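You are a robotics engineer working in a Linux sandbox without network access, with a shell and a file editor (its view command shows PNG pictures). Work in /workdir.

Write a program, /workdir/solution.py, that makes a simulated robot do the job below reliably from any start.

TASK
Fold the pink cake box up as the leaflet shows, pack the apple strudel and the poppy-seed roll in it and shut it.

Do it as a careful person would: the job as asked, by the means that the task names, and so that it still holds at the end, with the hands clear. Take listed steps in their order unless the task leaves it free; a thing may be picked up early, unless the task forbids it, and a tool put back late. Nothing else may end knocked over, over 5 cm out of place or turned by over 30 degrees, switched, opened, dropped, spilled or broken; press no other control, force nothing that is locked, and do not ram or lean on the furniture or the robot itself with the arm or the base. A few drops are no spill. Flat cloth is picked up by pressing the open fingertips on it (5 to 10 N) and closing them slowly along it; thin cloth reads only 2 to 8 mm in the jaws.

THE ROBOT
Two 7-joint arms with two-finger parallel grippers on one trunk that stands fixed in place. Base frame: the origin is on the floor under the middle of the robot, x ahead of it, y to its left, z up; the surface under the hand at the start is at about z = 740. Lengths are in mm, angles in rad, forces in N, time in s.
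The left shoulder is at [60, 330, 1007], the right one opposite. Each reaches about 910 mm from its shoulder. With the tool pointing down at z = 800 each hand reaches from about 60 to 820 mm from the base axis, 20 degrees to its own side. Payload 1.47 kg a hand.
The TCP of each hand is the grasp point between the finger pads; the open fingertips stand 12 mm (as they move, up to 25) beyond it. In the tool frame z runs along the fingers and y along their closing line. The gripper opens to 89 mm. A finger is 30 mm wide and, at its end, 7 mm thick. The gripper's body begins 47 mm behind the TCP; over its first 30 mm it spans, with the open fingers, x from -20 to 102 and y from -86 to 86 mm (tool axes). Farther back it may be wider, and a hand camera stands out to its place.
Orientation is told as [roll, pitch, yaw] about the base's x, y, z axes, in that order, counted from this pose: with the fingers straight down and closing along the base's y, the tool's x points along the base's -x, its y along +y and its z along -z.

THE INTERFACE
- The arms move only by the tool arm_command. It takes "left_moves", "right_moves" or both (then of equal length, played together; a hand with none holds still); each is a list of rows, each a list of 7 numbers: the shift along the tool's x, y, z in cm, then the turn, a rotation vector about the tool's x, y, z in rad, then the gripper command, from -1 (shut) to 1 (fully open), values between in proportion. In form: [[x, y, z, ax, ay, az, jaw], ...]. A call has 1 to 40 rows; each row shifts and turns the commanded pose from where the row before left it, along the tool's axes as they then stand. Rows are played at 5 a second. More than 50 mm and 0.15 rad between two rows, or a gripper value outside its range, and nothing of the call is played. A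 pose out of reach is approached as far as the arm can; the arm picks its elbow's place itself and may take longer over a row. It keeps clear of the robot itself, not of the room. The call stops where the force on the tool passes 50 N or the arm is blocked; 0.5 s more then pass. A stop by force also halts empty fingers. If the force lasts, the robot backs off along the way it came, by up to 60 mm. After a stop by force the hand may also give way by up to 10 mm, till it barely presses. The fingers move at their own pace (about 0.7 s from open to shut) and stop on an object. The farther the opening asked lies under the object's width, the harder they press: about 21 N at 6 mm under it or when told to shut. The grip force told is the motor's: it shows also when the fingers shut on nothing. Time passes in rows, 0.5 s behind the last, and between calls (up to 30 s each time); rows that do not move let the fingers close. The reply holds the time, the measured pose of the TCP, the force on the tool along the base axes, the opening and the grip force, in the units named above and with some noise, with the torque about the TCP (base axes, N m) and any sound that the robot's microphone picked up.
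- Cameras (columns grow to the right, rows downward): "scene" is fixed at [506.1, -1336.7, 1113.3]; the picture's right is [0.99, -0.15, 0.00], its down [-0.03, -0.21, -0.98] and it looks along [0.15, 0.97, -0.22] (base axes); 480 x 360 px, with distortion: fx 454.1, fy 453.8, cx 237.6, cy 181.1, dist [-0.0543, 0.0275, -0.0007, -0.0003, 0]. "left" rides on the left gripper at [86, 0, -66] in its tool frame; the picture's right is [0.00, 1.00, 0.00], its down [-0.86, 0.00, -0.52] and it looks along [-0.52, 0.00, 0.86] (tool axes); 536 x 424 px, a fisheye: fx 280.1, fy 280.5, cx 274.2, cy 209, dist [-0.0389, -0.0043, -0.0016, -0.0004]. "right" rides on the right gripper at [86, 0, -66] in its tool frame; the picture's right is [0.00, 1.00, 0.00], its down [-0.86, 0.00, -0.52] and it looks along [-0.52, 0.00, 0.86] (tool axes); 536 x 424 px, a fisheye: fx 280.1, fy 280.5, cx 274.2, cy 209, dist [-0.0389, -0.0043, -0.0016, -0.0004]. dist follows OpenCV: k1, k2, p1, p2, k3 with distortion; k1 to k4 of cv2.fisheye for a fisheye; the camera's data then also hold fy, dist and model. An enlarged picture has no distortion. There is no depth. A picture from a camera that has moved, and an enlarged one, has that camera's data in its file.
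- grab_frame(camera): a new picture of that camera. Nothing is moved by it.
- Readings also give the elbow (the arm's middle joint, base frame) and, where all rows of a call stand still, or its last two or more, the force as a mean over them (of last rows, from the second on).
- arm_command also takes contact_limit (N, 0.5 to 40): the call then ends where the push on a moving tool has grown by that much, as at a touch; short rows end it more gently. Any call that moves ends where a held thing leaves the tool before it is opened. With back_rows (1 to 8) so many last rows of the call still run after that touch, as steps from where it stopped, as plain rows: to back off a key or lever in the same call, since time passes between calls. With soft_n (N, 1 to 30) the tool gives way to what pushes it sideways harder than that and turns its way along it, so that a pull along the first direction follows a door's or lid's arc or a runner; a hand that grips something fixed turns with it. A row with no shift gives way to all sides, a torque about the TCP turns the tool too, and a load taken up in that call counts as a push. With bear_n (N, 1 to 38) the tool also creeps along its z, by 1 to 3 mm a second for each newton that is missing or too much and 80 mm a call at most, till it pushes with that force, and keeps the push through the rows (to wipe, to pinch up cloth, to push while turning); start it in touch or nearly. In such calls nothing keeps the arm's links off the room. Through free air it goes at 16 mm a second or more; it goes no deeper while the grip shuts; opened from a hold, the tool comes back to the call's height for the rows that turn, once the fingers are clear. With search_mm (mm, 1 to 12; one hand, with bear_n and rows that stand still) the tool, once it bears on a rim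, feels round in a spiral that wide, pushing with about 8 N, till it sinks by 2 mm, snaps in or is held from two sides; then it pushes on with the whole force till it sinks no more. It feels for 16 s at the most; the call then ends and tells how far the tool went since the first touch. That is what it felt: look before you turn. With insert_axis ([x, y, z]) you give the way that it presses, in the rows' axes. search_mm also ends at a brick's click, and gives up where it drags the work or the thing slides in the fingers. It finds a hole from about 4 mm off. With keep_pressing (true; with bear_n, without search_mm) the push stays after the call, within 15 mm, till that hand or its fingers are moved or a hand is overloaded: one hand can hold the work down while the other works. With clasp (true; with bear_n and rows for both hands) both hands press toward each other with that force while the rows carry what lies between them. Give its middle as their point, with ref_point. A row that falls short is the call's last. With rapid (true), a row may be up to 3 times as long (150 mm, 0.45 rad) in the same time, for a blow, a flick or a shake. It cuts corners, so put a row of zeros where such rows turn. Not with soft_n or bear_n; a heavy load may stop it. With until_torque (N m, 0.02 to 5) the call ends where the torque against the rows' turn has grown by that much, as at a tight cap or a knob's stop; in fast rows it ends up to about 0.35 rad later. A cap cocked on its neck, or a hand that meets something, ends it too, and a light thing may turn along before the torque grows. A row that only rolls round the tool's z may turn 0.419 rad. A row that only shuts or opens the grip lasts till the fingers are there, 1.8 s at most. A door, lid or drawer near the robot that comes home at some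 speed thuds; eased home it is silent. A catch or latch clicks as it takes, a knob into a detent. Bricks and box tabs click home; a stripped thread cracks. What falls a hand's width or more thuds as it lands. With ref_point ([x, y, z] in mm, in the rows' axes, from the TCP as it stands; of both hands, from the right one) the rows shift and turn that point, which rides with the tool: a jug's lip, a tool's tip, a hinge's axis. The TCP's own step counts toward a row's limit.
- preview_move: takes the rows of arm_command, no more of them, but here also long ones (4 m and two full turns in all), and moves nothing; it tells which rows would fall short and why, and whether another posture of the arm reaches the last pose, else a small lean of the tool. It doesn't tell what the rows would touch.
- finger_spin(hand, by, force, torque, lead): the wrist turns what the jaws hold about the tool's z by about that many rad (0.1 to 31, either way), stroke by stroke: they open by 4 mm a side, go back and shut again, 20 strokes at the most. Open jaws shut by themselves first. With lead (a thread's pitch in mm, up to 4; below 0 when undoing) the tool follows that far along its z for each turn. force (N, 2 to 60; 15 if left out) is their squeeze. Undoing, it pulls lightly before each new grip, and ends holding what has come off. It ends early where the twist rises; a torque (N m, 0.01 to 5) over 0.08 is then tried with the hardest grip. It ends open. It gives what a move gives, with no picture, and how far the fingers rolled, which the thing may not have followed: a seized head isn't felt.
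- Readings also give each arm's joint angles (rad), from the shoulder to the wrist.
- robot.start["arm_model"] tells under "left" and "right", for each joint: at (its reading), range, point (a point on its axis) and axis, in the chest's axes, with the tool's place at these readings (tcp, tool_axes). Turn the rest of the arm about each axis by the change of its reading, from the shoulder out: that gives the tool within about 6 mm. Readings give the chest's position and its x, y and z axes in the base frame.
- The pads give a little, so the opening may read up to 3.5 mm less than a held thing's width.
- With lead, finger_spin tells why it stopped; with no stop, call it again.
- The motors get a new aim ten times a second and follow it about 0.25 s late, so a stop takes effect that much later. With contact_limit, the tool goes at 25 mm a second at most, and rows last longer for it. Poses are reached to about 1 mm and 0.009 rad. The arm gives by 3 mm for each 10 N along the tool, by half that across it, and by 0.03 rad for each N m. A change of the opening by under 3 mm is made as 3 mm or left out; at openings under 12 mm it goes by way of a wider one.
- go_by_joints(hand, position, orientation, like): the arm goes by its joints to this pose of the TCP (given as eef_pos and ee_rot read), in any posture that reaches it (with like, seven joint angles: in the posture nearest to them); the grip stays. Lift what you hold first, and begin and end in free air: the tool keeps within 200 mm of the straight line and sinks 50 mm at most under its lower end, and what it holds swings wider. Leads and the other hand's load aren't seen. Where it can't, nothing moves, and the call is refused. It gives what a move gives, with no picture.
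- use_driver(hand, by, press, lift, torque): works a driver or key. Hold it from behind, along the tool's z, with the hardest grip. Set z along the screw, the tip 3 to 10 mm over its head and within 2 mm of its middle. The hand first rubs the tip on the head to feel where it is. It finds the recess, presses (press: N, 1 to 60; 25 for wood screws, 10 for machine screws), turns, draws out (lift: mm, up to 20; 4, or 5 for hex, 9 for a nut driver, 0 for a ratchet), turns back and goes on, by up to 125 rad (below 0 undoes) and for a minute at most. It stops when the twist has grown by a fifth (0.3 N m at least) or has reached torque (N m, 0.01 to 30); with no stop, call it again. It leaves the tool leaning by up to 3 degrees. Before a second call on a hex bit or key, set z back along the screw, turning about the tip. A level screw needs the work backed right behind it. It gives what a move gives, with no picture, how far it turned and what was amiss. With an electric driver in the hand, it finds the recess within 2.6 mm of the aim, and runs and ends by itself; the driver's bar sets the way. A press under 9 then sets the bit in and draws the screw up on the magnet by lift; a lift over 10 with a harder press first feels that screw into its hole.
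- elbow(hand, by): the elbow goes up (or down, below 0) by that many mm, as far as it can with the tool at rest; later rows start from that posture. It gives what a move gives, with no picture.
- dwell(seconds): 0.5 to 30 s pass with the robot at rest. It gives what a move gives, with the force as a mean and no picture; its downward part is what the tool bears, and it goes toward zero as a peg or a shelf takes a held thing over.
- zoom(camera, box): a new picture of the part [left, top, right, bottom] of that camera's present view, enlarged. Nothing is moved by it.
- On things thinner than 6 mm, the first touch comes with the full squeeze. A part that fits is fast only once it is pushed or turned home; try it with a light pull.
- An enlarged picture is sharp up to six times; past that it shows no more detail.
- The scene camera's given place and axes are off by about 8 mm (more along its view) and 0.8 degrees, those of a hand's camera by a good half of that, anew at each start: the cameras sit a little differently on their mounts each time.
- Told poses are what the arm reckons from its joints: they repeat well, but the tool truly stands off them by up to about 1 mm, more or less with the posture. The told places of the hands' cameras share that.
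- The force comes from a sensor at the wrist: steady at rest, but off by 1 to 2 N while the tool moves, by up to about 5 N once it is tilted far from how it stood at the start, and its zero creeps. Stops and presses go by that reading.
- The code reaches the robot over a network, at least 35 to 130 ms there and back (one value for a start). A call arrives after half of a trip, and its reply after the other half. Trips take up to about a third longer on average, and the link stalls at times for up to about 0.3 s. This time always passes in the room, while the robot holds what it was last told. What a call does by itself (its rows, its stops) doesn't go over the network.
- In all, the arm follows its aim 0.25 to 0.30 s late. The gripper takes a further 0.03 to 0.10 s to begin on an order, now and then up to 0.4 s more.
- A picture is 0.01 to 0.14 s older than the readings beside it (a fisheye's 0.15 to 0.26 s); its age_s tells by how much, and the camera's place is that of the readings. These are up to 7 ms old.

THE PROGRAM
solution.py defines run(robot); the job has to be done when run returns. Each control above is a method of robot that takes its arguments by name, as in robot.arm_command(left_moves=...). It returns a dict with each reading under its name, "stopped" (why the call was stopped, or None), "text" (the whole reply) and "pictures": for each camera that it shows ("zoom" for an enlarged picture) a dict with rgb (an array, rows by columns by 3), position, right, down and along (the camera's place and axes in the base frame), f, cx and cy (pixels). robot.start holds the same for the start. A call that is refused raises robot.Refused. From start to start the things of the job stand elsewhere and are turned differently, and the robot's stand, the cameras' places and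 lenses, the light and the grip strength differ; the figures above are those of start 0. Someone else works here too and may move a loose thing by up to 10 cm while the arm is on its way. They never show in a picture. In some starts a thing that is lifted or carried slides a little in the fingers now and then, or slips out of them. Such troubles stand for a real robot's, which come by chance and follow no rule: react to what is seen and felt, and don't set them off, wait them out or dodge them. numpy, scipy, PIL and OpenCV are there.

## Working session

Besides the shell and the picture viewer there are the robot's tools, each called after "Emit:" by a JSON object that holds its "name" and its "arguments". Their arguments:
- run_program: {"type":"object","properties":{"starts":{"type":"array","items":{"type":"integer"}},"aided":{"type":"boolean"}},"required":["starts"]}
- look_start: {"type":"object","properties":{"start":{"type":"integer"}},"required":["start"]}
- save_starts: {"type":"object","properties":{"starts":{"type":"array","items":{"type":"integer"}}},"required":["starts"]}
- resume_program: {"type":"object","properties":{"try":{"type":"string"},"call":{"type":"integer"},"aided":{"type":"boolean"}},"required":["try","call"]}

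Start 0 reads:
time: 0.0
left_eef_pos: [423.2, 187.5, 1005.6]
left_ee_rot: [0.0, 0.0, 0.0]
left_ft_force: [0.0, 0.0, 0.0]
left_wrist_torque: [0.0, 0.0, 0.0]
left_gripper_width: 88.8
left_finger_force: 0.1
left_joint angles: [0.67, -0.3, -0.265, 2.225, -0.084, 1.208, -2.695]
left_elbow: [39.0, 364.9, 1302.0]
right_eef_pos: [413.5, -206.2, 1070.3]
right_ee_rot: [0.002, -0.002, 0.002]
right_ft_force: [0.0, 0.0, 0.0]
right_wrist_torque: [0.0, 0.0, 0.0]
right_gripper_width: 88.8
right_finger_force: 0.1
right_joint angles: [1.391, -0.569, -0.796, 2.079, -0.396, 1.487, -2.428]
right_elbow: [74.0, -461.0, 1274.0]
chest position: [-0.2, 0.0, 1007.1]
chest axes: [[1.0, -0.0002, 0.0], [0.0002, 1.0, 0.0], [0.0, 0.0, 1.0]]
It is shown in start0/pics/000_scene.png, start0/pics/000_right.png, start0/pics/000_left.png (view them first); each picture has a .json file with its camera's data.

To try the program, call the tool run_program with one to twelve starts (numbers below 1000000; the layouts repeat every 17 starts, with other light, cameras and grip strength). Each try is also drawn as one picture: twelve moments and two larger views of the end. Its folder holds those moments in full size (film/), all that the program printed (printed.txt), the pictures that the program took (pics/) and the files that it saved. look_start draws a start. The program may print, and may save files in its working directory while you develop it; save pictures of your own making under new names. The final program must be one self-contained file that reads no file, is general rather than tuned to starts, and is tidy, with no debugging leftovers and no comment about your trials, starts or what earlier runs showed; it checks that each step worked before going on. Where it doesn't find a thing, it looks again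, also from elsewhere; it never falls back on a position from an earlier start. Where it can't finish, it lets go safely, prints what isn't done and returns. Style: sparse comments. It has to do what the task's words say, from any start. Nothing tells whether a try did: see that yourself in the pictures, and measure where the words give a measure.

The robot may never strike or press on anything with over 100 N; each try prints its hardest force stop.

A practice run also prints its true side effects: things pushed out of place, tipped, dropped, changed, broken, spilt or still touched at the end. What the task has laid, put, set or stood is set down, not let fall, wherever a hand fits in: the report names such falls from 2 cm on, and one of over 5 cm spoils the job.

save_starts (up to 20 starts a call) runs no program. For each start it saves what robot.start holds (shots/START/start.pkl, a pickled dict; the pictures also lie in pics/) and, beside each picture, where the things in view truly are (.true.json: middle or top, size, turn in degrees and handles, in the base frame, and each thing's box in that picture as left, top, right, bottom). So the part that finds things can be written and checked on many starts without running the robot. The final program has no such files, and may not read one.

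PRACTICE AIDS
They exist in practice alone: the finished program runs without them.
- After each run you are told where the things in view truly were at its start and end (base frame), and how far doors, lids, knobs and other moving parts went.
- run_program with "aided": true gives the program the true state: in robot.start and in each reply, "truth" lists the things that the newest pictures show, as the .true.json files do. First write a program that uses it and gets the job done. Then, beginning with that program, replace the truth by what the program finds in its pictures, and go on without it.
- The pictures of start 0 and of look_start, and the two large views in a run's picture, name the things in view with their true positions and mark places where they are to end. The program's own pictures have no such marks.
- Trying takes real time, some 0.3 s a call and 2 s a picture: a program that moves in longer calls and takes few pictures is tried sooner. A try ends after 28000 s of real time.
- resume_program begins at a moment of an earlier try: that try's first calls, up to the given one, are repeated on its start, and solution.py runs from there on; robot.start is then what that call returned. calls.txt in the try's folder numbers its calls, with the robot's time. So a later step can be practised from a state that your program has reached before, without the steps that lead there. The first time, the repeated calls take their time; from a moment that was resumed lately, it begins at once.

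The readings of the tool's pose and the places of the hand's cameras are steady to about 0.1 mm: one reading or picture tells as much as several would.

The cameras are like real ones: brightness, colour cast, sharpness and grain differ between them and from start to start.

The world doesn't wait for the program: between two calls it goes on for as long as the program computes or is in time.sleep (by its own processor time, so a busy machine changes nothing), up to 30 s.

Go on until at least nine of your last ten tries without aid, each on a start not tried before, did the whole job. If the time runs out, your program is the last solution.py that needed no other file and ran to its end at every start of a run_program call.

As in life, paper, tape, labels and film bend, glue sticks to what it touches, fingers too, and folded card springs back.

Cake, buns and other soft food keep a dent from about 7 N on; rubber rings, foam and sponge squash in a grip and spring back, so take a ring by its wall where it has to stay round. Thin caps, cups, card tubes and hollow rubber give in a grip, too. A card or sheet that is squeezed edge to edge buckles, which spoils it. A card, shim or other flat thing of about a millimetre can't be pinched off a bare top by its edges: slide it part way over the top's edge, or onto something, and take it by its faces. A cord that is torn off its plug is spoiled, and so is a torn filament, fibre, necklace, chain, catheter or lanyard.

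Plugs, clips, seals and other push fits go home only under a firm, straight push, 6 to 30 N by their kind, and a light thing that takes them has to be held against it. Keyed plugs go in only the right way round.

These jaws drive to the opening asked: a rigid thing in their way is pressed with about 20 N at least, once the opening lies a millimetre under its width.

```bash
cd /workdir; ls -laR . | head -50; cat start0/pics/*.json; nproc; free -g; python3 -c "import cv2, scipy, numpy; print(cv2.__version__, scipy.__version__, numpy.__version__)"; pip list 2>/dev/null
```

```text
.:
total 16
drwxr-xr-x  4 agent agent 4096 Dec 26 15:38 .
drwxr-xr-x 22 root  root  4096 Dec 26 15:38 ..
drwxr-xr-x  2 agent agent 4096 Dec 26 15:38 pics
drwxr-xr-x  3 agent agent 4096 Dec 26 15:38 start0

./pics:
total 8
drwxr-xr-x 2 agent agent 4096 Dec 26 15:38 .
drwxr-xr-x 4 agent agent 4096 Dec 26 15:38 ..

./start0:
total 12
drwxr-xr-x 3 agent agent 4096 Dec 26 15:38 .
drwxr-xr-x 4 agent agent 4096 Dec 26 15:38 ..
drwxr-xr-x 2 agent agent 4096 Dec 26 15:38 pics

./start0/pics:
total 872
drwxr-xr-x 2 agent agent   4096 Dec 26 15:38 .
drwxr-xr-x 3 agent agent   4096 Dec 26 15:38 ..
-rw-r--r-- 1 agent agent    273 Jan  1  1970 000_left.json
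-rw-r--r-- 1 agent agent 301522 Jan  1  1970 000_left.png
-rw-r--r-- 1 agent agent    272 Jan  1  1970 000_right.json
-rw-r--r-- 1 agent agent 339960 Jan  1  1970 000_right.png
-rw-r--r-- 1 agent agent    278 Jan  1  1970 000_scene.json
-rw-r--r-- 1 agent agent 226724 Jan  1  1970 000_scene.png
{"position": [337.0, 188.2, 1072.2], "right": [0.0018, 1.0, 0.0006], "down": [0.8554, -0.0018, 0.5179], "along": [0.5179, -0.0004, -0.8554], "f": 280.1, "cx": 274.2, "cy": 209.0, "fy": 280.5, "dist": [-0.0389, -0.0043, -0.0016, -0.0004], "model": "fisheye", "age_s": 0.221}{"position": [327.7, -206.0, 1135.6], "right": [0.0003, 1.0, 0.0013], "down": [0.8548, -0.001, 0.5189], "along": [0.5189, 0.0009, -0.8548], "f": 280.1, "cx": 274.2, "cy": 209.0, "fy": 280.5, "dist": [-0.0389, -0.0043, -0.0016, -0.0004], "model": "fisheye", "age_s": 0.208}{"position": [506.1, -1336.7, 1113.3], "right": [0.9887, -0.1496, 0.0], "down": [-0.0324, -0.2141, -0.9763], "along": [0.1461, 0.9653, -0.2165], "f": 454.1, "cx": 237.6, "cy": 181.1, "fy": 453.8, "dist": [-0.0543, 0.0275, -0.0007, -0.0003, 0], "model": "radial", "age_s": 0.052}2
               total        used        free      shared  buff/cache   available
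Mem:               3           0           3           0           0           3
Swap:              0           0           0
4.12.0 1.16.1 2.3.5
```

View /workdir/start0/pics/000_scene.png

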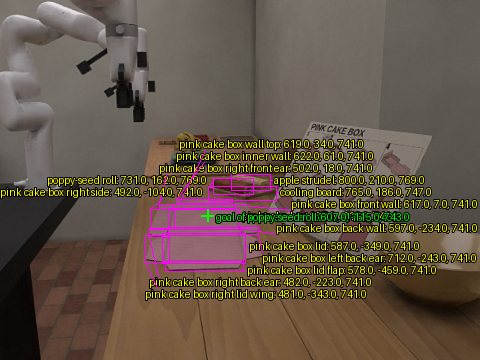

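View /workdir/start0/pics/000_right.png

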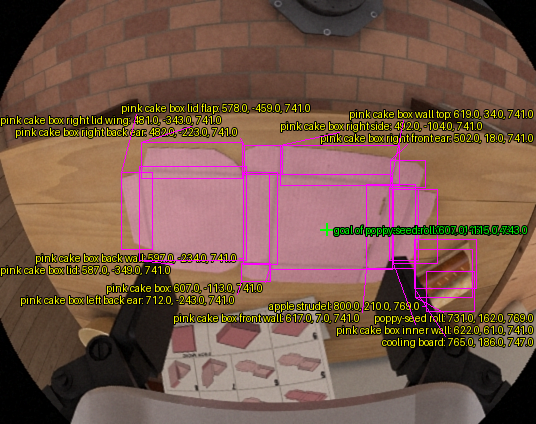

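View /workdir/start0/pics/000_left.png

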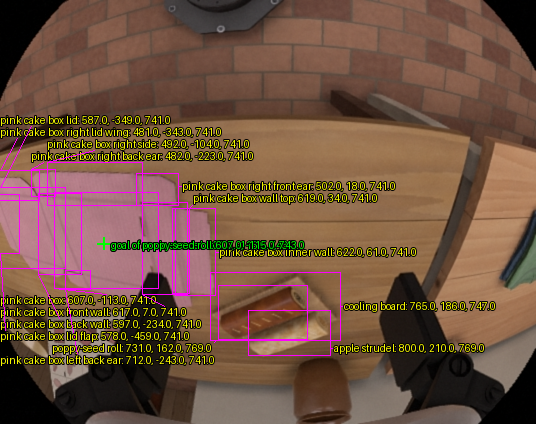

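Emit:
{"name": "save_starts", "arguments": {"starts": [0,1,2,3,4,5,6,7,8,9,10,11,12,13,14,15,16]}}

```text
shots/0: start.pkl, pics/000_scene.true.json, pics/000_right.true.json, pics/000_left.true.json
shots/1: start.pkl, pics/000_scene.true.json, pics/000_right.true.json, pics/000_left.true.json
shots/2: start.pkl, pics/000_scene.true.json, pics/000_right.true.json, pics/000_left.true.json
shots/3: start.pkl, pics/000_scene.true.json, pics/000_right.true.json, pics/000_left.true.json
shots/4: start.pkl, pics/000_scene.true.json, pics/000_right.true.json, pics/000_left.true.json
shots/5: start.pkl, pics/000_scene.true.json, pics/000_right.true.json, pics/000_left.true.json
shots/6: start.pkl, pics/000_scene.true.json, pics/000_right.true.json, pics/000_left.true.json
shots/7: start.pkl, pics/000_scene.true.json, pics/000_right.true.json, pics/000_left.true.json
shots/8: start.pkl, pics/000_scene.true.json, pics/000_right.true.json, pics/000_left.true.json
shots/9: start.pkl, pics/000_scene.true.json, pics/000_right.true.json, pics/000_left.true.json
shots/10: start.pkl, pics/000_scene.true.json, pics/000_right.true.json, pics/000_left.true.json
shots/11: start.pkl, pics/000_scene.true.json, pics/000_right.true.json, pics/000_left.true.json
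shots/12: start.pkl, pics/000_scene.true.json, pics/000_right.true.json, pics/000_left.true.json
shots/13: start.pkl, pics/000_scene.true.json, pics/000_right.true.json, pics/000_left.true.json
shots/14: start.pkl, pics/000_scene.true.json, pics/000_right.true.json, pics/000_left.true.json
shots/15: start.pkl, pics/000_scene.true.json, pics/000_right.true.json, pics/000_left.true.json
shots/16: start.pkl, pics/000_scene.true.json, pics/000_right.true.json, pics/000_left.true.json
```

```bash
cd /workdir; ls shots/0 shots/0/pics; cat shots/0/pics/000_right.true.json; echo; python3 -c "
import pickle
s=pickle.load(open('shots/0/start.pkl','rb'))
for k,v in s.items():
    if k=='pictures':
        for c,p in v.items(): print(c,{a:(b if a!='rgb' else b.shape) for a,b in p.items()})
    else: print(k,':',v)
"
```

```text
shots/0:
pics
start.pkl

shots/0/pics:
000_left.json
000_left.png
000_left.true.json
000_right.json
000_right.png
000_right.true.json
000_scene.json
000_scene.png
000_scene.true.json
{"time_s": 0.0, "things": [{"name": "pink cake box", "centre": [607.0, -113.0, 741.0], "size": [183.0, 193.0, 3.0], "yaw": 175.0, "tilt": 0, "foot_top_z": [740.0, 743.0], "box": [269, 174, 392, 269]}, {"name": "apple strudel", "centre": [800.0, 210.0, 769.0], "size": [52.0, 150.0, 30.0], "yaw": -145.0, "tilt": 0, "foot_top_z": [754.0, 784.0], "box": [426, 271, 474, 311]}, {"name": "pink cake box inside", "top": [607.0, -115.0, 743.0], "size": [156.0, 156.0], "yaw": 175.0}, {"name": "poppy-seed roll", "centre": [731.0, 162.0, 769.0], "size": [52.0, 150.0, 30.0], "yaw": -145.0, "tilt": 0, "foot_top_z": [754.0, 784.0], "box": [415, 249, 472, 297]}, {"name": "pink cake box right front ear", "centre": [502.0, 18.0, 741.0], "handles": [[508.0, 41.0, 741.0]], "moves": "turns", "axis":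 [1.0, -0.08, 0.0], "pivot": [499.0, -11.0, 741.0], "now": -0.0, "shut_open": [90.0, 0.0], "box": [390, 160, 425, 187]}, {"name": "pink cake box right back ear", "centre": [482.0, -223.0, 741.0], "handles": [[484.0, -244.0, 741.0]], "moves": "turns", "axis": [-1.0, 0.08, 0.0], "pivot": [483.0, -196.0, 741.0], "now": 0.0, "shut_open": [90.0, 0.0], "box": [244, 145, 282, 174]}, {"name": "pink cake box right side", "centre": [492.0, -104.0, 741.0], "moves": "turns", "axis": [0.08, 1.0, 0.0], "pivot": [516.0, -106.0, 741.0], "now": 0.0, "shut_open": [90.0, 0.0], "box": [280, 145, 399, 185]}, {"name": "pink cake box inner wall", "centre": [622.0, 61.0, 741.0], "handles": [[623.0, 77.0, 741.0]], "moves": "turns", "axis": [1.0, -0.08, 0.0], "pivot": [620.0, 38.0, 741.0], "now": 0.0, "shut_open": [90.0, 0.0], "box": [393, 189, 437, 263]}, {"name": "pink cake box right lid wing", "centre": [481.0, -343.0, 741.0], "handles": [[467.0, -353.0, 741.0]], "moves": "turns", "axis": [0.08, 1.0, 0.0], "pivot": [500.0, -341.0, 741.0], "now": 0.0, "shut_open": [90.0, 0.0], "box": [141, 142, 242, 178]}, {"name": "pink cake box wall top", "centre": [619.0, 34.0, 741.0], "moves": "turns", "axis": [1.0, -0.08, 0.0], "pivot": [619.0, 31.0, 741.0], "now": -0.0, "shut_open": [90.0, 0.0], "box": [389, 189, 418, 260]}, {"name": "pink cake box front wall", "centre": [617.0, 7.0, 741.0], "moves": "turns", "axis": [1.0, -0.08, 0.0], "pivot": [615.0, -17.0, 741.0], "now": -0.0, "shut_open": [90.0, 0.0], "box": [366, 184, 415, 268]}, {"name": "pink cake box back wall", "centre": [597.0, -234.0, 741.0], "moves": "turns", "axis": [-1.0, 0.08, 0.0], "pivot": [599.0, -210.0, 741.0], "now": -0.0, "shut_open": [90.0, 0.0], "box": [243, 172, 277, 264]}, {"name": "pink cake box lid", "centre": [587.0, -349.0, 741.0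], "moves": "turns", "axis": [-1.0, 0.08, 0.0], "pivot": [595.0, -257.0, 741.0], "now": 0.0, "shut_open": [90.0, 0.0], "box": [139, 166, 246, 260]}, {"name": "cooling board", "centre": [765.0, 186.0, 747.0], "size": [150.0, 190.0, 14.0], "yaw": -145.0, "tilt": 0, "foot_top_z": [740.0, 754.0], "box": [414, 239, 476, 288]}, {"name": "pink cake box left back ear", "centre": [712.0, -243.0, 741.0], "handles": [[701.0, -262.0, 741.0]], "moves": "turns", "axis": [-1.0, 0.08, 0.0], "pivot": [715.0, -216.0, 741.0], "now": 0.0, "shut_open": [90.0, 0.0], "box": [241, 263, 270, 281]}, {"name": "pink cake box lid flap", "centre": [578.0, -459.0, 741.0], "handles": [[577.0, -472.0, 741.0]], "moves": "turns", "axis": [-1.0, 0.08, 0.0], "pivot": [579.0, -440.0, 741.0], "now": 0.0, "shut_open": [90.0, 0.0], "box": [121, 172, 152, 249]}]}
stopped : None
text : time: 0.0
left_eef_pos: [423.2, 187.5, 1005.6]
left_ee_rot: [0.0, 0.0, 0.0]
left_ft_force: [0.0, 0.0, 0.0]
left_wrist_torque: [0.0, 0.0, 0.0]
left_gripper_width: 88.8
left_finger_force: 0.1
left_joint angles: [0.67, -0.3, -0.265, 2.225, -0.084, 1.208, -2.695]
left_elbow: [39.0, 364.9, 1302.0]
right_eef_pos: [413.5, -206.2, 1070.3]
right_ee_rot: [0.002, -0.002, 0.002]
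right_ft_force: [0.0, 0.0, 0.0]
right_wrist_torque: [0.0, 0.0, 0.0]
right_gripper_width: 88.8
right_finger_force: 0.1
right_joint angles: [1.391, -0.569, -0.796, 2.079, -0.396, 1.487, -2.428]
right_elbow: [74.0, -461.0, 1274.0]
chest position: [-0.2, 0.0, 1007.1]
chest axes: [[1.0, -0.0002, 0.0], [0.0002, 1.0, 0.0], [0.0, 0.0, 1.0]]
time : 0.0
left_eef_pos : [423.2, 187.5, 1005.6]
left_ee_rot : [0.0, 0.0, 0.0]
left_ft_force : [0.0, 0.0, 0.0]
left_wrist_torque : [0.0, 0.0, 0.0]
left_gripper_width : 88.8
left_finger_force : 0.1
left_joint angles : [0.67, -0.3, -0.265, 2.225, -0.084, 1.208, -2.695]
left_elbow : [39.0, 364.9, 1302.0]
right_eef_pos : [413.5, -206.2, 1070.3]
right_ee_rot : [0.002, -0.002, 0.002]
right_ft_force : [0.0, 0.0, 0.0]
right_wrist_torque : [0.0, 0.0, 0.0]
right_gripper_width : 88.8
right_finger_force : 0.1
right_joint angles : [1.391, -0.569, -0.796, 2.079, -0.396, 1.487, -2.428]
right_elbow : [74.0, -461.0, 1274.0]
chest position : [-0.2, 0.0, 1007.1]
chest axes : [[1.0, -0.0002, 0.0], [0.0002, 1.0, 0.0], [0.0, 0.0, 1.0]]
scene {'position': array([  506.1, -1336.7,  1113.3]), 'right': array([ 0.9887, -0.1496,  0.    ]), 'down': array([-0.0324, -0.2141, -0.9763]), 'along': array([ 0.1461,  0.9653, -0.2165]), 'f': 454.1, 'cx': 237.6, 'cy': 181.1, 'fy': 453.8, 'dist': array([-0.0543,  0.0275, -0.0007, -0.0003,  0.    ]), 'model': 'radial', 'age_s': 0.052, 'rgb': (360, 480, 3)}
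right {'position': array([ 327.7, -206. , 1135.6]), 'right': array([3.0e-04, 1.0e+00, 1.3e-03]), 'down': array([ 0.8548, -0.001 ,  0.5189]), 'along': array([ 0.5189,  0.0009, -0.8548]), 'f': 280.1, 'cx': 274.2, 'cy': 209.0, 'fy': 280.5, 'dist': array([-0.0389, -0.0043, -0.0016, -0.0004]), 'model': 'fisheye', 'age_s': 0.208, 'rgb': (424, 536, 3)}
left {'position': array([ 337. ,  188.2, 1072.2]), 'right': array([1.8e-03, 1.0e+00, 6.0e-04]), 'down': array([ 0.8554, -0.0018,  0.5179]), 'along': array([ 5.179e-01, -4.000e-04, -8.554e-01]), 'f': 280.1, 'cx': 274.2, 'cy': 209.0, 'fy': 280.5, 'dist': array([-0.0389, -0.0043, -0.0016, -0.0004]), 'model': 'fisheye', 'age_s': 0.221, 'rgb': (424, 536, 3)}
arm_model : {'left': {'at': [0.67108, -0.30072, -0.26512, 2.22599, -0.08343, 1.20794, -2.69461], 'range': [[-3.05433, 3.05433], [-2.02458, 2.05949], [-3.05433, 3.05433], [-0.05236, 3.15905], [-3.05433, 3.05433], [-1.65806, 3.10669], [-3.05433, 3.05433]], 'point': [[60.0, 330.0, 0.0], [60.0, 330.0, 0.0], [-8.0, 384.0, 279.9], [38.5, 364.6, 294.9], [354.7, 220.2, 245.4], [354.7, 220.2, 245.4], [423.3, 187.4, 148.3]], 'axis': [[0.0, 0.0, -1.0], [0.6218, 0.7832, 0.0], [0.2319, -0.1841, -0.9551], [0.4041, 0.9114, -0.0776], [-0.843, 0.404, 0.3553], [0.4323, 0.9017, 0.0004], [0.0002, -0.0005, 1.0]], 'slides': [False, False, False, False, False, False, False], 'tcp': [423.2, 187.5, -1.5], 'tool_axes': [[-1.0, 0.0, 0.0002], [0.0, 1.0, 0.0005], [-0.0002, 0.0005, -1.0]]}, 'right': {'at': [1.39155, -0.5681, -0.7957, 2.07939, -0.39567, 1.48772, -2.42793], 'range': [[-3.05433, 3.05433], [-2.02458, 2.05949], [-3.05433, 3.05433], [-0.05236, 3.15905], [-3.05433, 3.05433], [-1.65806, 3.10669], [-3.05433, 3.05433]], 'point': [[60.0, -330.0, 0.0], [60.0, -330.0, 0.0], [31.9, -485.1, 247.0], [74.3, -461.3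, 266.7], [356.0, -256.2, 310.1], [356.0, -256.2, 310.1], [413.5, -206.3, 213.2]], 'axis': [[0.0, 0.0, 1.0], [-0.984, 0.1783, 0.0], [-0.0959, -0.5294, 0.8429], [-0.5813, 0.7172, 0.3843], [0.7525, 0.6535, -0.0816], [-0.6557, 0.755, 0.0002], [0.001, 0.0011, -1.0]], 'slides': [False, False, False, False, False, False, False], 'tcp': [413.7, -206.1, 63.4], 'tool_axes': [[-1.0, -0.0015, -0.001], [-0.0015, 1.0, 0.0011], [0.001, 0.0011, -1.0]]}}
```

```bash
cd /workdir; mkdir -p my; python3 -c "
from PIL import Image
for cam in ['scene','left','right']:
    ims=[Image.open(f'shots/{i}/pics/000_{cam}.png').convert('RGB') for i in range(17)]
    w,h=ims[0].size
    for part,(a,b) in enumerate([(0,9),(9,17)]):
        M=Image.new('RGB',(w*3,h*3))
        for i,im in enumerate(ims[a:b]): M.paste(im,((i%3)*w,(i//3)*h))
        M.save(f'my/all_{cam}_{part}.png')
"
```

```text
(no output)
```

View /workdir/my/all_scene_0.png

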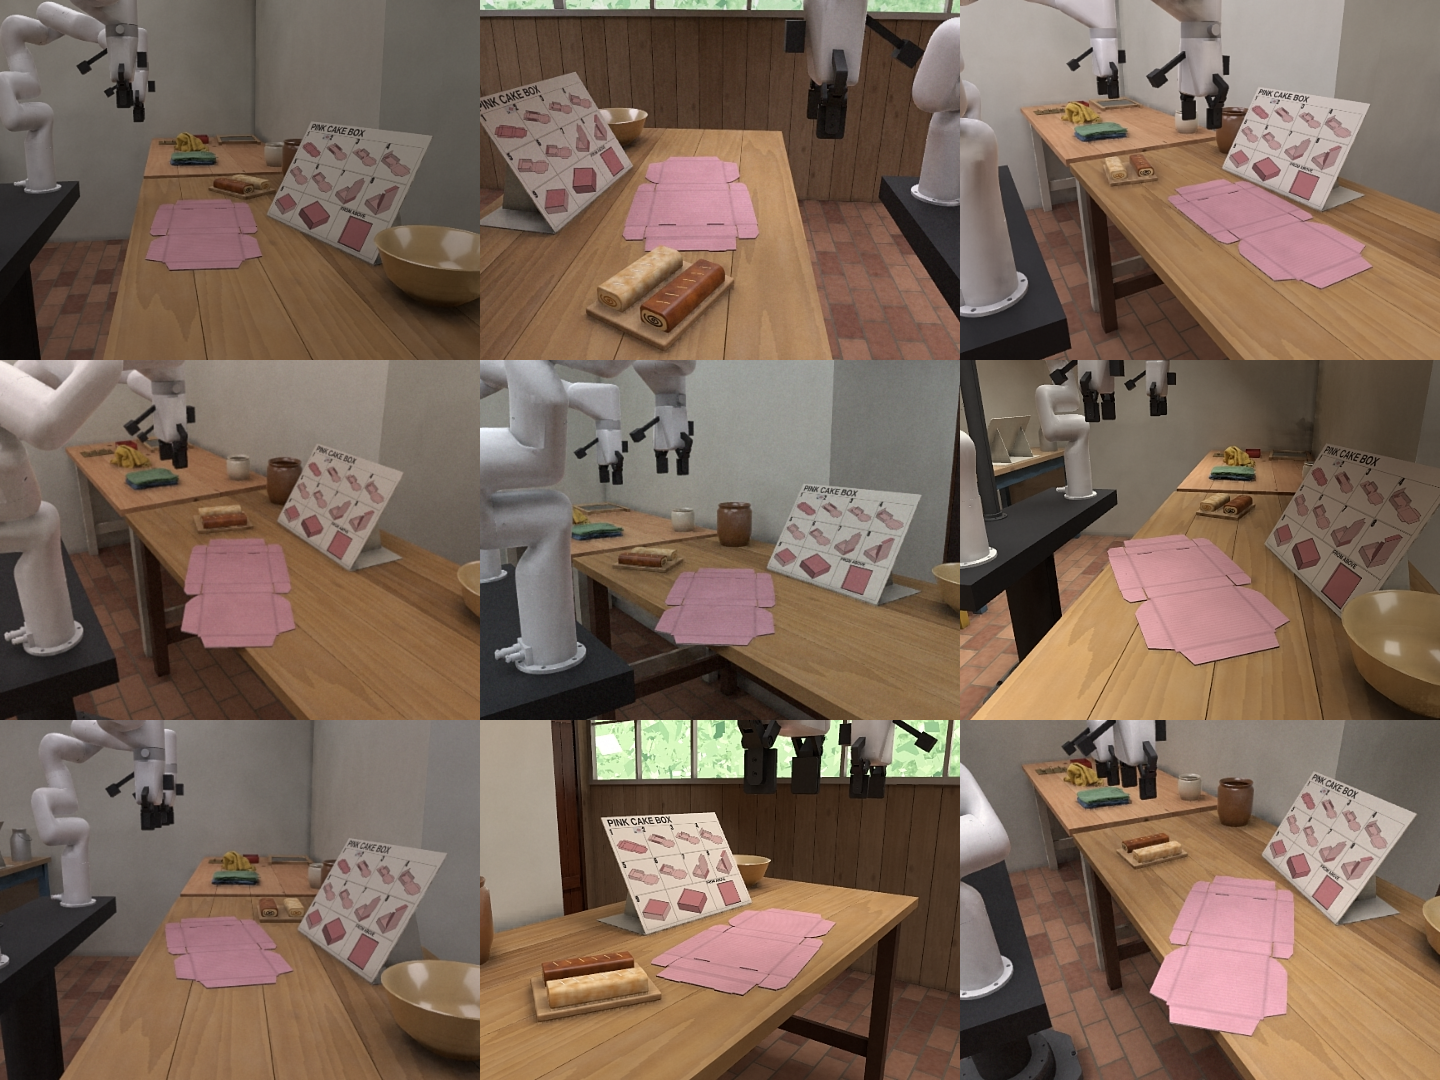

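View /workdir/my/all_right_0.png

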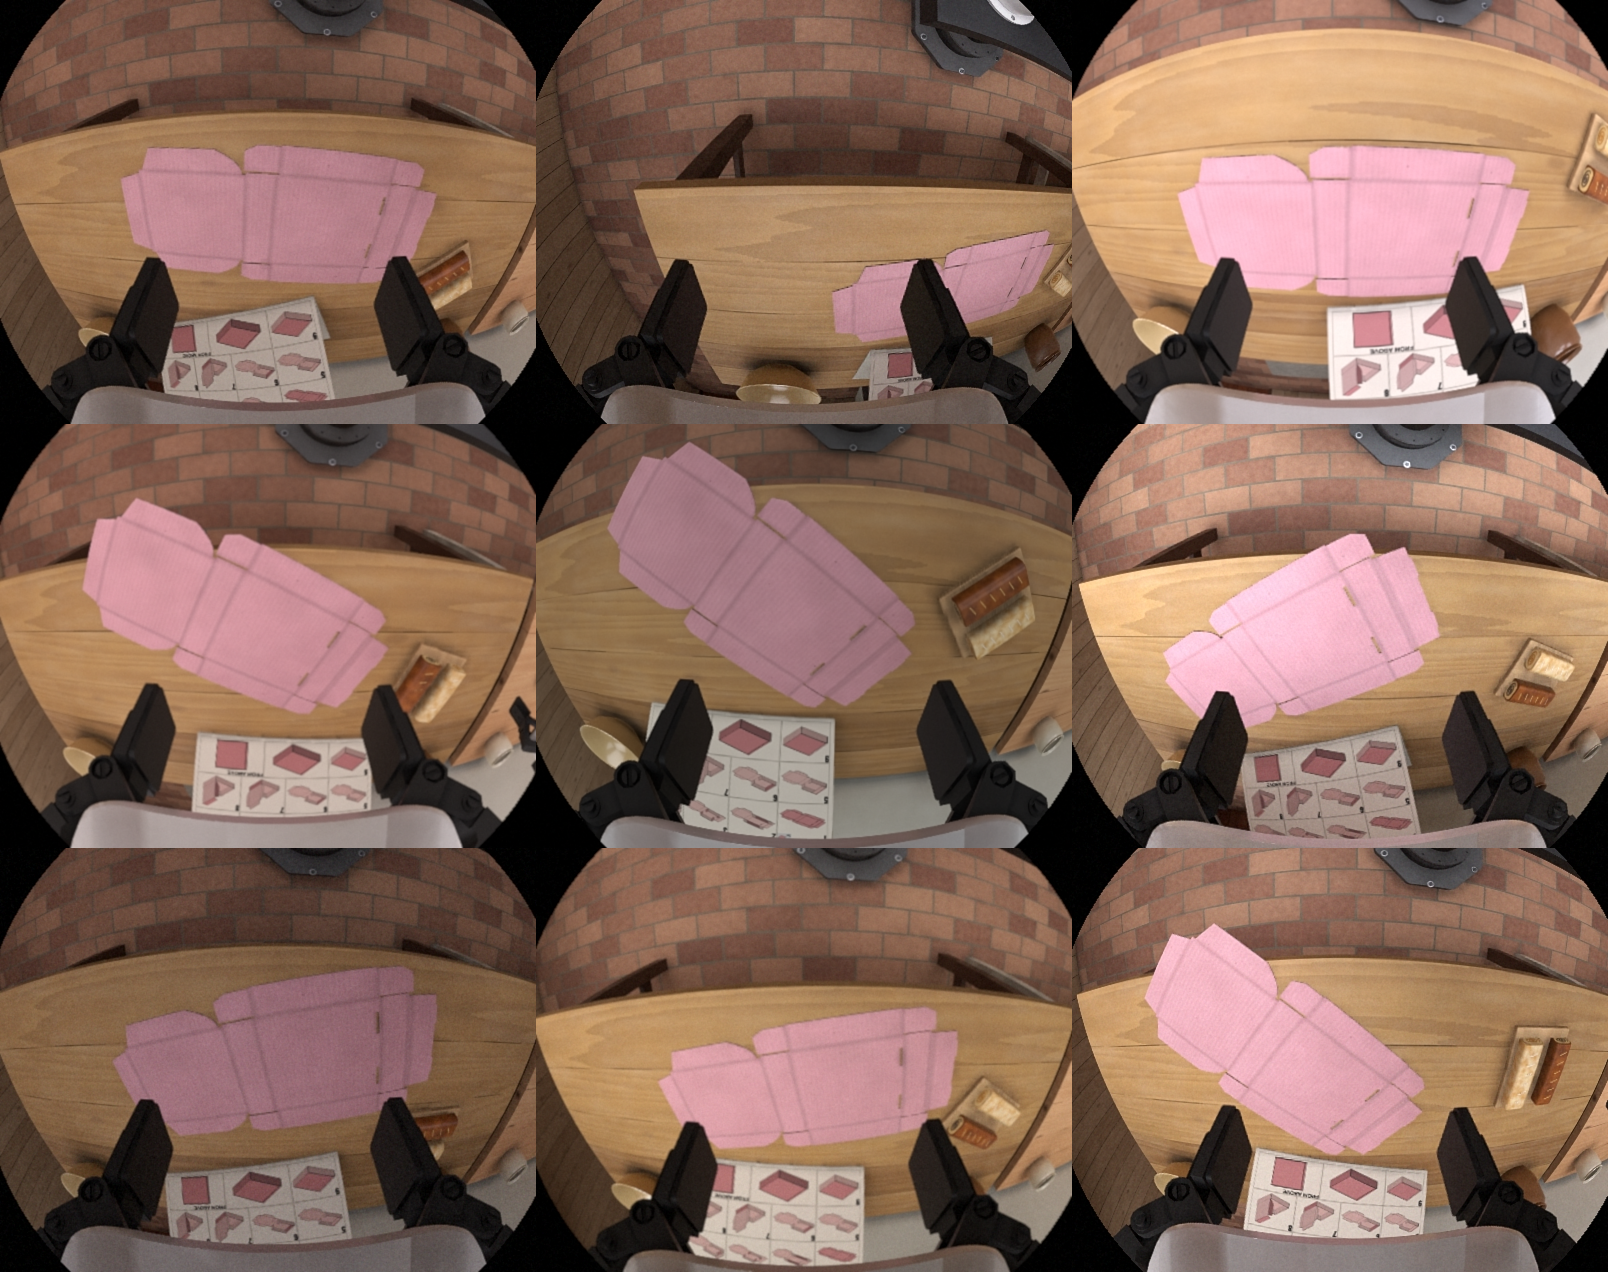

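```bash
cd /workdir; python3 -c "
import json,pickle
for i in range(17):
    T={}
    for c in ['scene','left','right']:
        for t in json.load(open(f'shots/{i}/pics/000_{c}.true.json'))['things']: T[t['name']]=t
    s=pickle.load(open(f'shots/{i}/start.pkl','rb'))
    print(i,[(n[:8],T[n]['centre'],T[n]['yaw'],T[n]['size']) for n in ['pink cake box','apple strudel','poppy-seed roll','cooling board'] if n in T], s['left_eef_pos'],s['right_eef_pos'], [n for n in T if not n.startswith('pink')])
    if i==0: print(list(T))
"
```

```text
0 [('pink cak', [607.0, -113.0, 741.0], 175.0, [183.0, 193.0, 3.0]), ('apple st', [800.0, 210.0, 769.0], -145.0, [52.0, 150.0, 30.0]), ('poppy-se', [731.0, 162.0, 769.0], -145.0, [52.0, 150.0, 30.0]), ('cooling ', [765.0, 186.0, 747.0], -145.0, [150.0, 190.0, 14.0])] [423.2, 187.5, 1005.6] [413.5, -206.2, 1070.3] ['apple strudel', 'poppy-seed roll', 'cooling board']
['pink cake box', 'apple strudel', 'pink cake box inside', 'poppy-seed roll', 'pink cake box right front ear', 'pink cake box right back ear', 'pink cake box right side', 'pink cake box inner wall', 'pink cake box right lid wing', 'pink cake box wall top', 'pink cake box front wall', 'pink cake box back wall', 'pink cake box lid', 'cooling board', 'pink cake box left back ear', 'pink cake box lid flap']
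1 [('pink cak', [656.0, -212.0, 741.0], -173.0, [183.0, 193.0, 3.0]), ('apple st', [693.0, 117.0, 769.0], 153.0, [52.0, 150.0, 30.0]), ('poppy-se', [619.0, 155.0, 769.0], 153.0, [52.0, 150.0, 30.0]), ('cooling ', [656.0, 136.0, 747.0], 153.0, [150.0, 190.0, 14.0])] [435.9, 153.9, 1039.7] [320.8, -634.1, 1026.8] ['apple strudel', 'poppy-seed roll', 'cooling board']
2 [('pink cak', [652.0, -252.0, 741.0], 179.0, [183.0, 193.0, 3.0]), ('apple st', [463.0, 154.0, 769.0], -11.0, [52.0, 150.0, 30.0]), ('poppy-se', [545.0, 138.0, 769.0], -11.0, [52.0, 150.0, 30.0]), ('cooling ', [504.0, 146.0, 747.0], -11.0, [150.0, 190.0, 14.0])] [447.2, 119.9, 1014.0] [484.1, -349.1, 1013.7] ['apple strudel', 'poppy-seed roll', 'cooling board']
3 [('pink cak', [570.0, -228.0, 741.0], 152.0, [183.0, 193.0, 3.0]), ('apple st', [696.0, 137.0, 769.0], -106.0, [52.0, 150.0, 30.0]), ('poppy-se', [672.0, 57.0, 769.0], -106.0, [52.0, 150.0, 30.0]), ('cooling ', [684.0, 97.0, 747.0], -106.0, [150.0, 190.0, 14.0])] [541.7, 175.5, 973.2] [400.3, -231.7, 1074.5] ['apple strudel', 'poppy-seed roll', 'cooling board']
4 [('pink cak', [573.0, -182.0, 741.0], 139.0, [183.0, 193.0, 3.0]), ('apple st', [565.0, 192.0, 769.0], -145.0, [52.0, 150.0, 30.0]), ('poppy-se', [496.0, 143.0, 769.0], -145.0, [52.0, 150.0, 30.0]), ('cooling ', [530.0, 167.0, 747.0], -145.0, [150.0, 190.0, 14.0])] [421.8, 189.3, 1025.6] [436.7, -153.9, 1069.1] ['apple strudel', 'poppy-seed roll', 'cooling board']
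5 [('pink cak', [564.0, -291.0, 741.0], -153.0, [183.0, 193.0, 3.0]), ('apple st', [613.0, 208.0, 769.0], -17.0, [52.0, 150.0, 30.0]), ('poppy-se', [693.0, 184.0, 769.0], -17.0, [52.0, 150.0, 30.0]), ('cooling ', [653.0, 196.0, 747.0], -17.0, [150.0, 190.0, 14.0])] [426.8, 179.5, 1069.4] [394.4, -242.0, 1074.5] ['apple strudel', 'poppy-seed roll', 'cooling board']
6 [('pink cak', [588.0, -74.0, 741.0], -169.0, [183.0, 193.0, 3.0]), ('apple st', [830.0, 161.0, 769.0], -180.0, [52.0, 150.0, 30.0]), ('poppy-se', [746.0, 161.0, 769.0], -180.0, [52.0, 150.0, 30.0])] [415.8, 202.5, 1045.3] [434.7, -158.8, 1050.5] ['apple strudel', 'poppy-seed roll']
7 [('pink cak', [645.0, -90.0, 741.0], -171.0, [183.0, 193.0, 3.0]), ('apple st', [701.0, 249.0, 769.0], -29.0, [52.0, 150.0, 30.0]), ('poppy-se', [774.0, 208.0, 769.0], -29.0, [52.0, 150.0, 30.0])] [385.3, 256.7, 1077.8] [433.1, -162.8, 1071.4] ['apple strudel', 'poppy-seed roll']
8 [('pink cak', [637.0, -379.0, 741.0], 139.0, [183.0, 193.0, 3.0]), ('apple st', [598.0, 17.0, 769.0], 93.0, [52.0, 150.0, 30.0]), ('poppy-se', [594.0, 101.0, 769.0], 93.0, [52.0, 150.0, 30.0]), ('cooling ', [596.0, 59.0, 747.0], 93.0, [150.0, 190.0, 14.0])] [462.6, 12.6, 1015.5] [422.6, -326.7, 1072.5] ['apple strudel', 'poppy-seed roll', 'cooling board']
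9 [('pink cak', [621.0, -102.0, 741.0], -160.0, [183.0, 193.0, 3.0]), ('apple st', [715.0, 288.0, 769.0], -125.0, [52.0, 150.0, 30.0]), ('poppy-se', [667.0, 219.0, 769.0], -125.0, [52.0, 150.0, 30.0])] [335.8, 620.2, 1022.0] [586.3, -229.3, 991.9] ['apple strudel', 'poppy-seed roll']
10 [('pink cak', [547.0, -302.0, 741.0], 169.0, [183.0, 193.0, 3.0]), ('apple st', [711.0, 74.0, 769.0], 178.0, [52.0, 150.0, 30.0]), ('poppy-se', [627.0, 77.0, 769.0], 178.0, [52.0, 150.0, 30.0])] [411.7, 521.7, 1065.7] [415.2, -380.6, 1081.2] ['apple strudel', 'poppy-seed roll', 'folded green t-shirt', 'folded blue t-shirt']
11 [('pink cak', [560.0, -107.0, 741.0], 157.0, [183.0, 193.0, 3.0]), ('apple st', [594.0, 257.0, 769.0], 1.0, [52.0, 150.0, 30.0]), ('poppy-se', [678.0, 259.0, 769.0], 1.0, [52.0, 150.0, 30.0]), ('cooling ', [636.0, 258.0, 747.0], 1.0, [150.0, 190.0, 14.0])] [586.3, 230.3, 974.7] [373.7, -116.9, 1071.3] ['apple strudel', 'poppy-seed roll', 'cooling board', 'leaven crock']
12 [('pink cak', [641.0, -218.0, 741.0], 174.0, [183.0, 193.0, 3.0]), ('apple st', [583.0, 194.0, 769.0], 48.0, [52.0, 150.0, 30.0]), ('poppy-se', [639.0, 256.0, 769.0], 48.0, [52.0, 150.0, 30.0])] [460.5, 656.0, 1066.0] [391.8, -246.6, 1081.5] ['apple strudel', 'poppy-seed roll', 'folded green t-shirt', 'folded blue t-shirt']
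13 [('pink cak', [621.0, -140.0, 741.0], 144.0, [183.0, 193.0, 3.0]), ('apple st', [615.0, 191.0, 769.0], 129.0, [52.0, 150.0, 30.0]), ('poppy-se', [562.0, 256.0, 769.0], 129.0, [52.0, 150.0, 30.0]), ('cooling ', [589.0, 223.0, 747.0], 129.0, [150.0, 190.0, 14.0])] [400.3, 232.1, 1051.7] [472.7, -133.4, 1057.2] ['apple strudel', 'poppy-seed roll', 'cooling board']
14 [('pink cak', [572.0, -300.0, 741.0], -179.0, [183.0, 193.0, 3.0]), ('apple st', [593.0, 68.0, 769.0], -4.0, [52.0, 150.0, 30.0]), ('poppy-se', [677.0, 62.0, 769.0], -4.0, [52.0, 150.0, 30.0])] [513.8, 575.9, 1007.8] [388.5, -251.5, 1082.3] ['apple strudel', 'poppy-seed roll', 'folded green t-shirt', 'folded blue t-shirt']
15 [('pink cak', [631.0, -222.0, 741.0], 169.0, [183.0, 193.0, 3.0]), ('apple st', [695.0, 54.0, 769.0], 110.0, [52.0, 150.0, 30.0]), ('poppy-se', [667.0, 133.0, 769.0], 110.0, [52.0, 150.0, 30.0])] [485.0, 622.5, 1016.4] [416.1, -202.0, 1053.8] ['apple strudel', 'poppy-seed roll', 'folded green t-shirt', 'folded blue t-shirt']
16 [('pink cak', [520.0, -252.0, 741.0], 177.0, [183.0, 193.0, 3.0]), ('apple st', [514.0, 87.0, 769.0], 40.0, [52.0, 150.0, 30.0]), ('poppy-se', [578.0, 141.0, 769.0], 40.0, [52.0, 150.0, 30.0]), ('cooling ', [546.0, 114.0, 747.0], 40.0, [150.0, 190.0, 14.0])] [376.4, 108.7, 1066.7] [438.2, -363.0, 1015.8] ['apple strudel', 'poppy-seed roll', 'cooling board']
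```

```bash
cd /workdir; cat > solution.py <<'E'
import numpy as np
from PIL import Image
def run(robot):
    def z(cam,box,name):
        r=robot.zoom(camera=cam,box=box)
        p=r['pictures']['zoom']
        print(name,p['rgb'].shape,{k:v for k,v in p.items() if k!='rgb'})
        Image.fromarray(p['rgb']).save(name+'.png')
    z('scene',[110,85,270,220],'leaf_all')
    z('scene',[115,90,195,150],'leaf_a')
    z('scene',[170,90,250,150],'leaf_b')
    z('scene',[130,135,210,195],'leaf_c')
    z('scene',[185,135,265,195],'leaf_d')
    z('scene',[150,160,230,220],'leaf_e')
    z('scene',[165,180,365,290],'blank')
    z('right',[280,150,440,300],'blank_r1')
    z('right',[110,170,290,310],'blank_r2')
    print(robot.start.keys())
E
```

```text
(no output)
```

Emit:
{"name": "run_program", "arguments": {"starts": [7], "aided": true}}

```text
start 7: the program ran to its end; ended at 1 s after 9 calls; force stops 0; side effects: none; picture: runs/002_start7/film.png
truly, at the start (base frame, mm): pink cake box middle [645.0, -90.0, 741.0], turned -171.0 degrees; apple strudel middle [701.0, 249.0, 769.0], turned -29.0 degrees; pink cake box inside top [645.0, -92.0, 743.0], turned -171.0 degrees; poppy-seed roll middle [774.0, 208.0, 769.0], turned -29.0 degrees; pink cake box right side middle [531.0, -107.0, 741.0], turned to 0.0 degrees (shut 90.0, open 0.0); pink cake box right back ear middle [549.0, -226.0, 741.0], turned to 0.0 degrees (shut 90.0, open 0.0); pink cake box right front ear middle [512.0, 14.0, 741.0], turned to -0.0 degrees (shut 90.0, open 0.0); pink cake box right lid wing middle [577.0, -343.0, 741.0], turned to 0.0 degrees (shut 90.0, open 0.0); pink cake box back wall middle [663.0, -209.0, 741.0], turned to -0.0 degrees (shut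 90.0, open 0.0); pink cake box front wall middle [627.0, 30.0, 741.0], turned to -0.0 degrees (shut 90.0, open 0.0); pink cake box wall top middle [622.0, 57.0, 741.0], turned to -0.0 degrees (shut 90.0, open 0.0); pink cake box lid middle [681.0, -323.0, 741.0], turned to 0.0 degrees (shut 90.0, open 0.0); pink cake box inner wall middle [618.0, 83.0, 741.0], turned to 0.0 degrees (shut 90.0, open 0.0)
truly, at the end (base frame, mm): pink cake box middle [645.0, -90.0, 741.0], turned -171.0 degrees; apple strudel middle [701.0, 249.0, 769.0], turned -29.0 degrees; pink cake box inside top [645.0, -92.0, 743.0], turned -171.0 degrees; poppy-seed roll middle [774.0, 208.0, 769.0], turned -29.0 degrees; pink cake box right side middle [531.0, -107.0, 741.0], turned to 0.0 degrees (shut 90.0, open 0.0); pink cake box right back ear middle [549.0, -226.0, 741.0], turned to 0.0 degrees (shut 90.0, open 0.0); pink cake box right front ear middle [512.0, 14.0, 741.0], turned to -0.0 degrees (shut 90.0, open 0.0); pink cake box right lid wing middle [577.0, -343.0, 741.0], turned to 0.0 degrees (shut 90.0, open 0.0); pink cake box back wall middle [663.0, -209.0, 741.0], turned to -0.0 degrees (shut 90.0, open 0.0); pink cake box front wall middle [627.0, 30.0, 741.0], turned to -0.0 degrees (shut 90.0, open 0.0); pink cake box wall top middle [622.0, 57.0, 741.0], turned to -0.0 degrees (shut 90.0, open 0.0); pink cake box lid middle [681.0, -323.0, 741.0], turned to 0.0 degrees (shut 90.0, open 0.0); pink cake box inner wall middle [618.0, 83.0, 741.0], turned to 0.0 degrees (shut 90.0, open 0.0)
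truly, parts that move: pink cake box right side turns from 90 (shut) to 0 (open) degrees: 0 at the start, 0 to 0 on the way, 0 at the end; pink cake box right back ear turns from 90 (shut) to 0 (open) degrees: 0 at the start, 0 to 0 on the way, 0 at the end; pink cake box right front ear turns from 90 (shut) to 0 (open) degrees: -0 at the start, -0 to -0 on the way, -0 at the end; pink cake box right lid wing turns from 90 (shut) to 0 (open) degrees: 0 at the start, 0 to 0 on the way, 0 at the end; pink cake box back wall turns from 90 (shut) to 0 (open) degrees: -0 at the start, -0 to -0 on the way, -0 at the end; pink cake box front wall turns from 90 (shut) to 0 (open) degrees: -0 at the start, -0 to -0 on the way, -0 at the end; pink cake box wall top turns from 90 (shut) to 0 (open) degrees: -0 at the start, -0 to -0 on the way, -0 at the end; pink cake box lid turns from 90 (shut) to 0 (open) degrees: 0 at the start, 0 to 0 on the way, 0 at the end
'age_s': 0.032}
leaf_a (358, 480, 3) {'position': array([ 161.6,  683. , 1074.6]), 'right': array([-0.8188, -0.574 ,  0.    ]), 'down': array([-0.1325,  0.1891, -0.973 ]), 'along': array([ 0.5585, -0.7967, -0.2309]), 'f': 2688.6, 'cx': 730.9, 'cy': 542.5, 'age_s': 0.049}
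leaf_b (358, 480, 3) {'position': array([ 161.6,  683. , 1074.6]), 'right': array([-0.8188, -0.574 ,  0.    ]), 'down': array([-0.1325,  0.1891, -0.973 ]), 'along': array([ 0.5585, -0.7967, -0.2309]), 'f': 2699.8, 'cx': 404.5, 'cy': 543.2, 'age_s': 0.066}
leaf_c (358, 480, 3) {'position': array([ 161.6,  683. , 1074.6]), 'right': array([-0.8188, -0.574 ,  0.    ]), 'down': array([-0.1325,  0.1891, -0.973 ]), 'along': array([ 0.5585, -0.7967, -0.2309]), 'f': 2699.8, 'cx': 642.9, 'cy': 275.0, 'age_s': 0.084}
leaf_d (358, 480, 3) {'position': array([ 161.6,  683. , 1074.6]), 'right': array([-0.8188, -0.574 ,  0.    ]), 'down': array([-0.1325,  0.1891, -0.973 ]), 'along': array([ 0.5585, -0.7967, -0.2309]), 'f': 2707.3, 'cx': 314.9, 'cy': 275.3, 'age_s': 0.035}
leaf_e (358, 480, 3) {'position': array([ 161.6,  683. , 1074.6]), 'right': array([-0.8188, -0.574 ,  0.    ]), 'down': array([-0.1325,  0.1891, -0.973 ]), 'along': array([ 0.5585, -0.7967, -0.2309]), 'f': 2703.5, 'cx': 523.8, 'cy': 126.0, 'age_s': 0.052}
blank (358, 480, 3) {'position': array([ 161.6,  683. , 1074.6]), 'right': array([-0.8188, -0.574 ,  0.    ]), 'down': array([-0.1325,  0.1891, -0.973 ]), 'along': array([ 0.5585, -0.7967, -0.2309]), 'f': 1082.5, 'cx': 173.8, 'cy': 49.5, 'age_s': 0.059}
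blank_r1 (536, 536, 3) {'position': array([ 346.1, -162.9, 1136.4]), 'right': array([2.e-04, 1.e+00, 4.e-04]), 'down': array([ 8.551e-01, -3.000e-04,  5.186e-01]), 'along': array([ 5.186e-01,  3.000e-04, -8.551e-01]), 'f': 764.8, 'cx': -16.2, 'cy': 211.7, 'age_s': 0.218}
blank_r2 (536, 536, 3) {'position': array([ 346.1, -162.9, 1136.4]), 'right': array([1.e-04, 1.e+00, 4.e-04]), 'down': array([ 8.551e-01, -3.000e-04,  5.186e-01]), 'along': array([ 5.186e-01,  3.000e-04, -8.551e-01]), 'f': 686.5, 'cx': 495.0, 'cy': 171.3, 'age_s': 0.22}
dict_keys(['stopped', 'text', 'time', 'left_eef_pos', 'left_ee_rot', 'left_ft_force', 'left_wrist_torque', 'left_gripper_width', 'left_finger_force', 'left_joint angles', 'left_elbow', 'right_eef_pos', 'right_ee_rot', 'right_ft_force', 'right_wrist_torque', 'right_gripper_width', 'right_finger_force', 'right_joint angles', 'right_elbow', 'chest position', 'chest axes', 'truth', 'pictures', 'arm_model'])
```

```bash
cd /workdir; ls -R runs/002_start7; cd runs/002_start7; python3 -c "
from PIL import Image
import glob
def f(n): return Image.open(glob.glob('**/'+n+'.png',recursive=True)[0])
M=Image.new('RGB',(1440,716))
for i,n in enumerate(['leaf_all','leaf_a','leaf_b','leaf_c','leaf_d','leaf_e']): M.paste(f(n),((i%3)*480,(i//3)*358))
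M.save('/workdir/my/leaf.png')
M=Image.new('RGB',(1552,536))
M.paste(f('blank'),(0,0));M.paste(f('blank_r1'),(1016,0));M.paste(f('blank_r2'),(480,0))
M.save('/workdir/my/blank.png')
"
```

```text
runs/002_start7:
blank.png
blank_r1.png
blank_r2.png
calls.txt
film
film.png
leaf_a.png
leaf_all.png
leaf_b.png
leaf_c.png
leaf_d.png
leaf_e.png
pics
printed.txt
solution.py

runs/002_start7/film:
00_0s.png
01_0s.png
02_0s.png
03_0s.png
04_0s.png
05_0s.png
06_1s.png
07_1s.png
08_1s.png
09_1s.png
10_1s.png
11_1s.png

runs/002_start7/pics:
000_left.json
000_left.png
000_right.json
000_right.png
000_scene.json
000_scene.png
001_zoom.json
001_zoom.png
002_zoom.json
002_zoom.png
003_zoom.json
003_zoom.png
004_zoom.json
004_zoom.png
005_zoom.json
005_zoom.png
006_zoom.json
006_zoom.png
007_zoom.json
007_zoom.png
008_zoom.json
008_zoom.png
009_zoom.json
009_zoom.png
```

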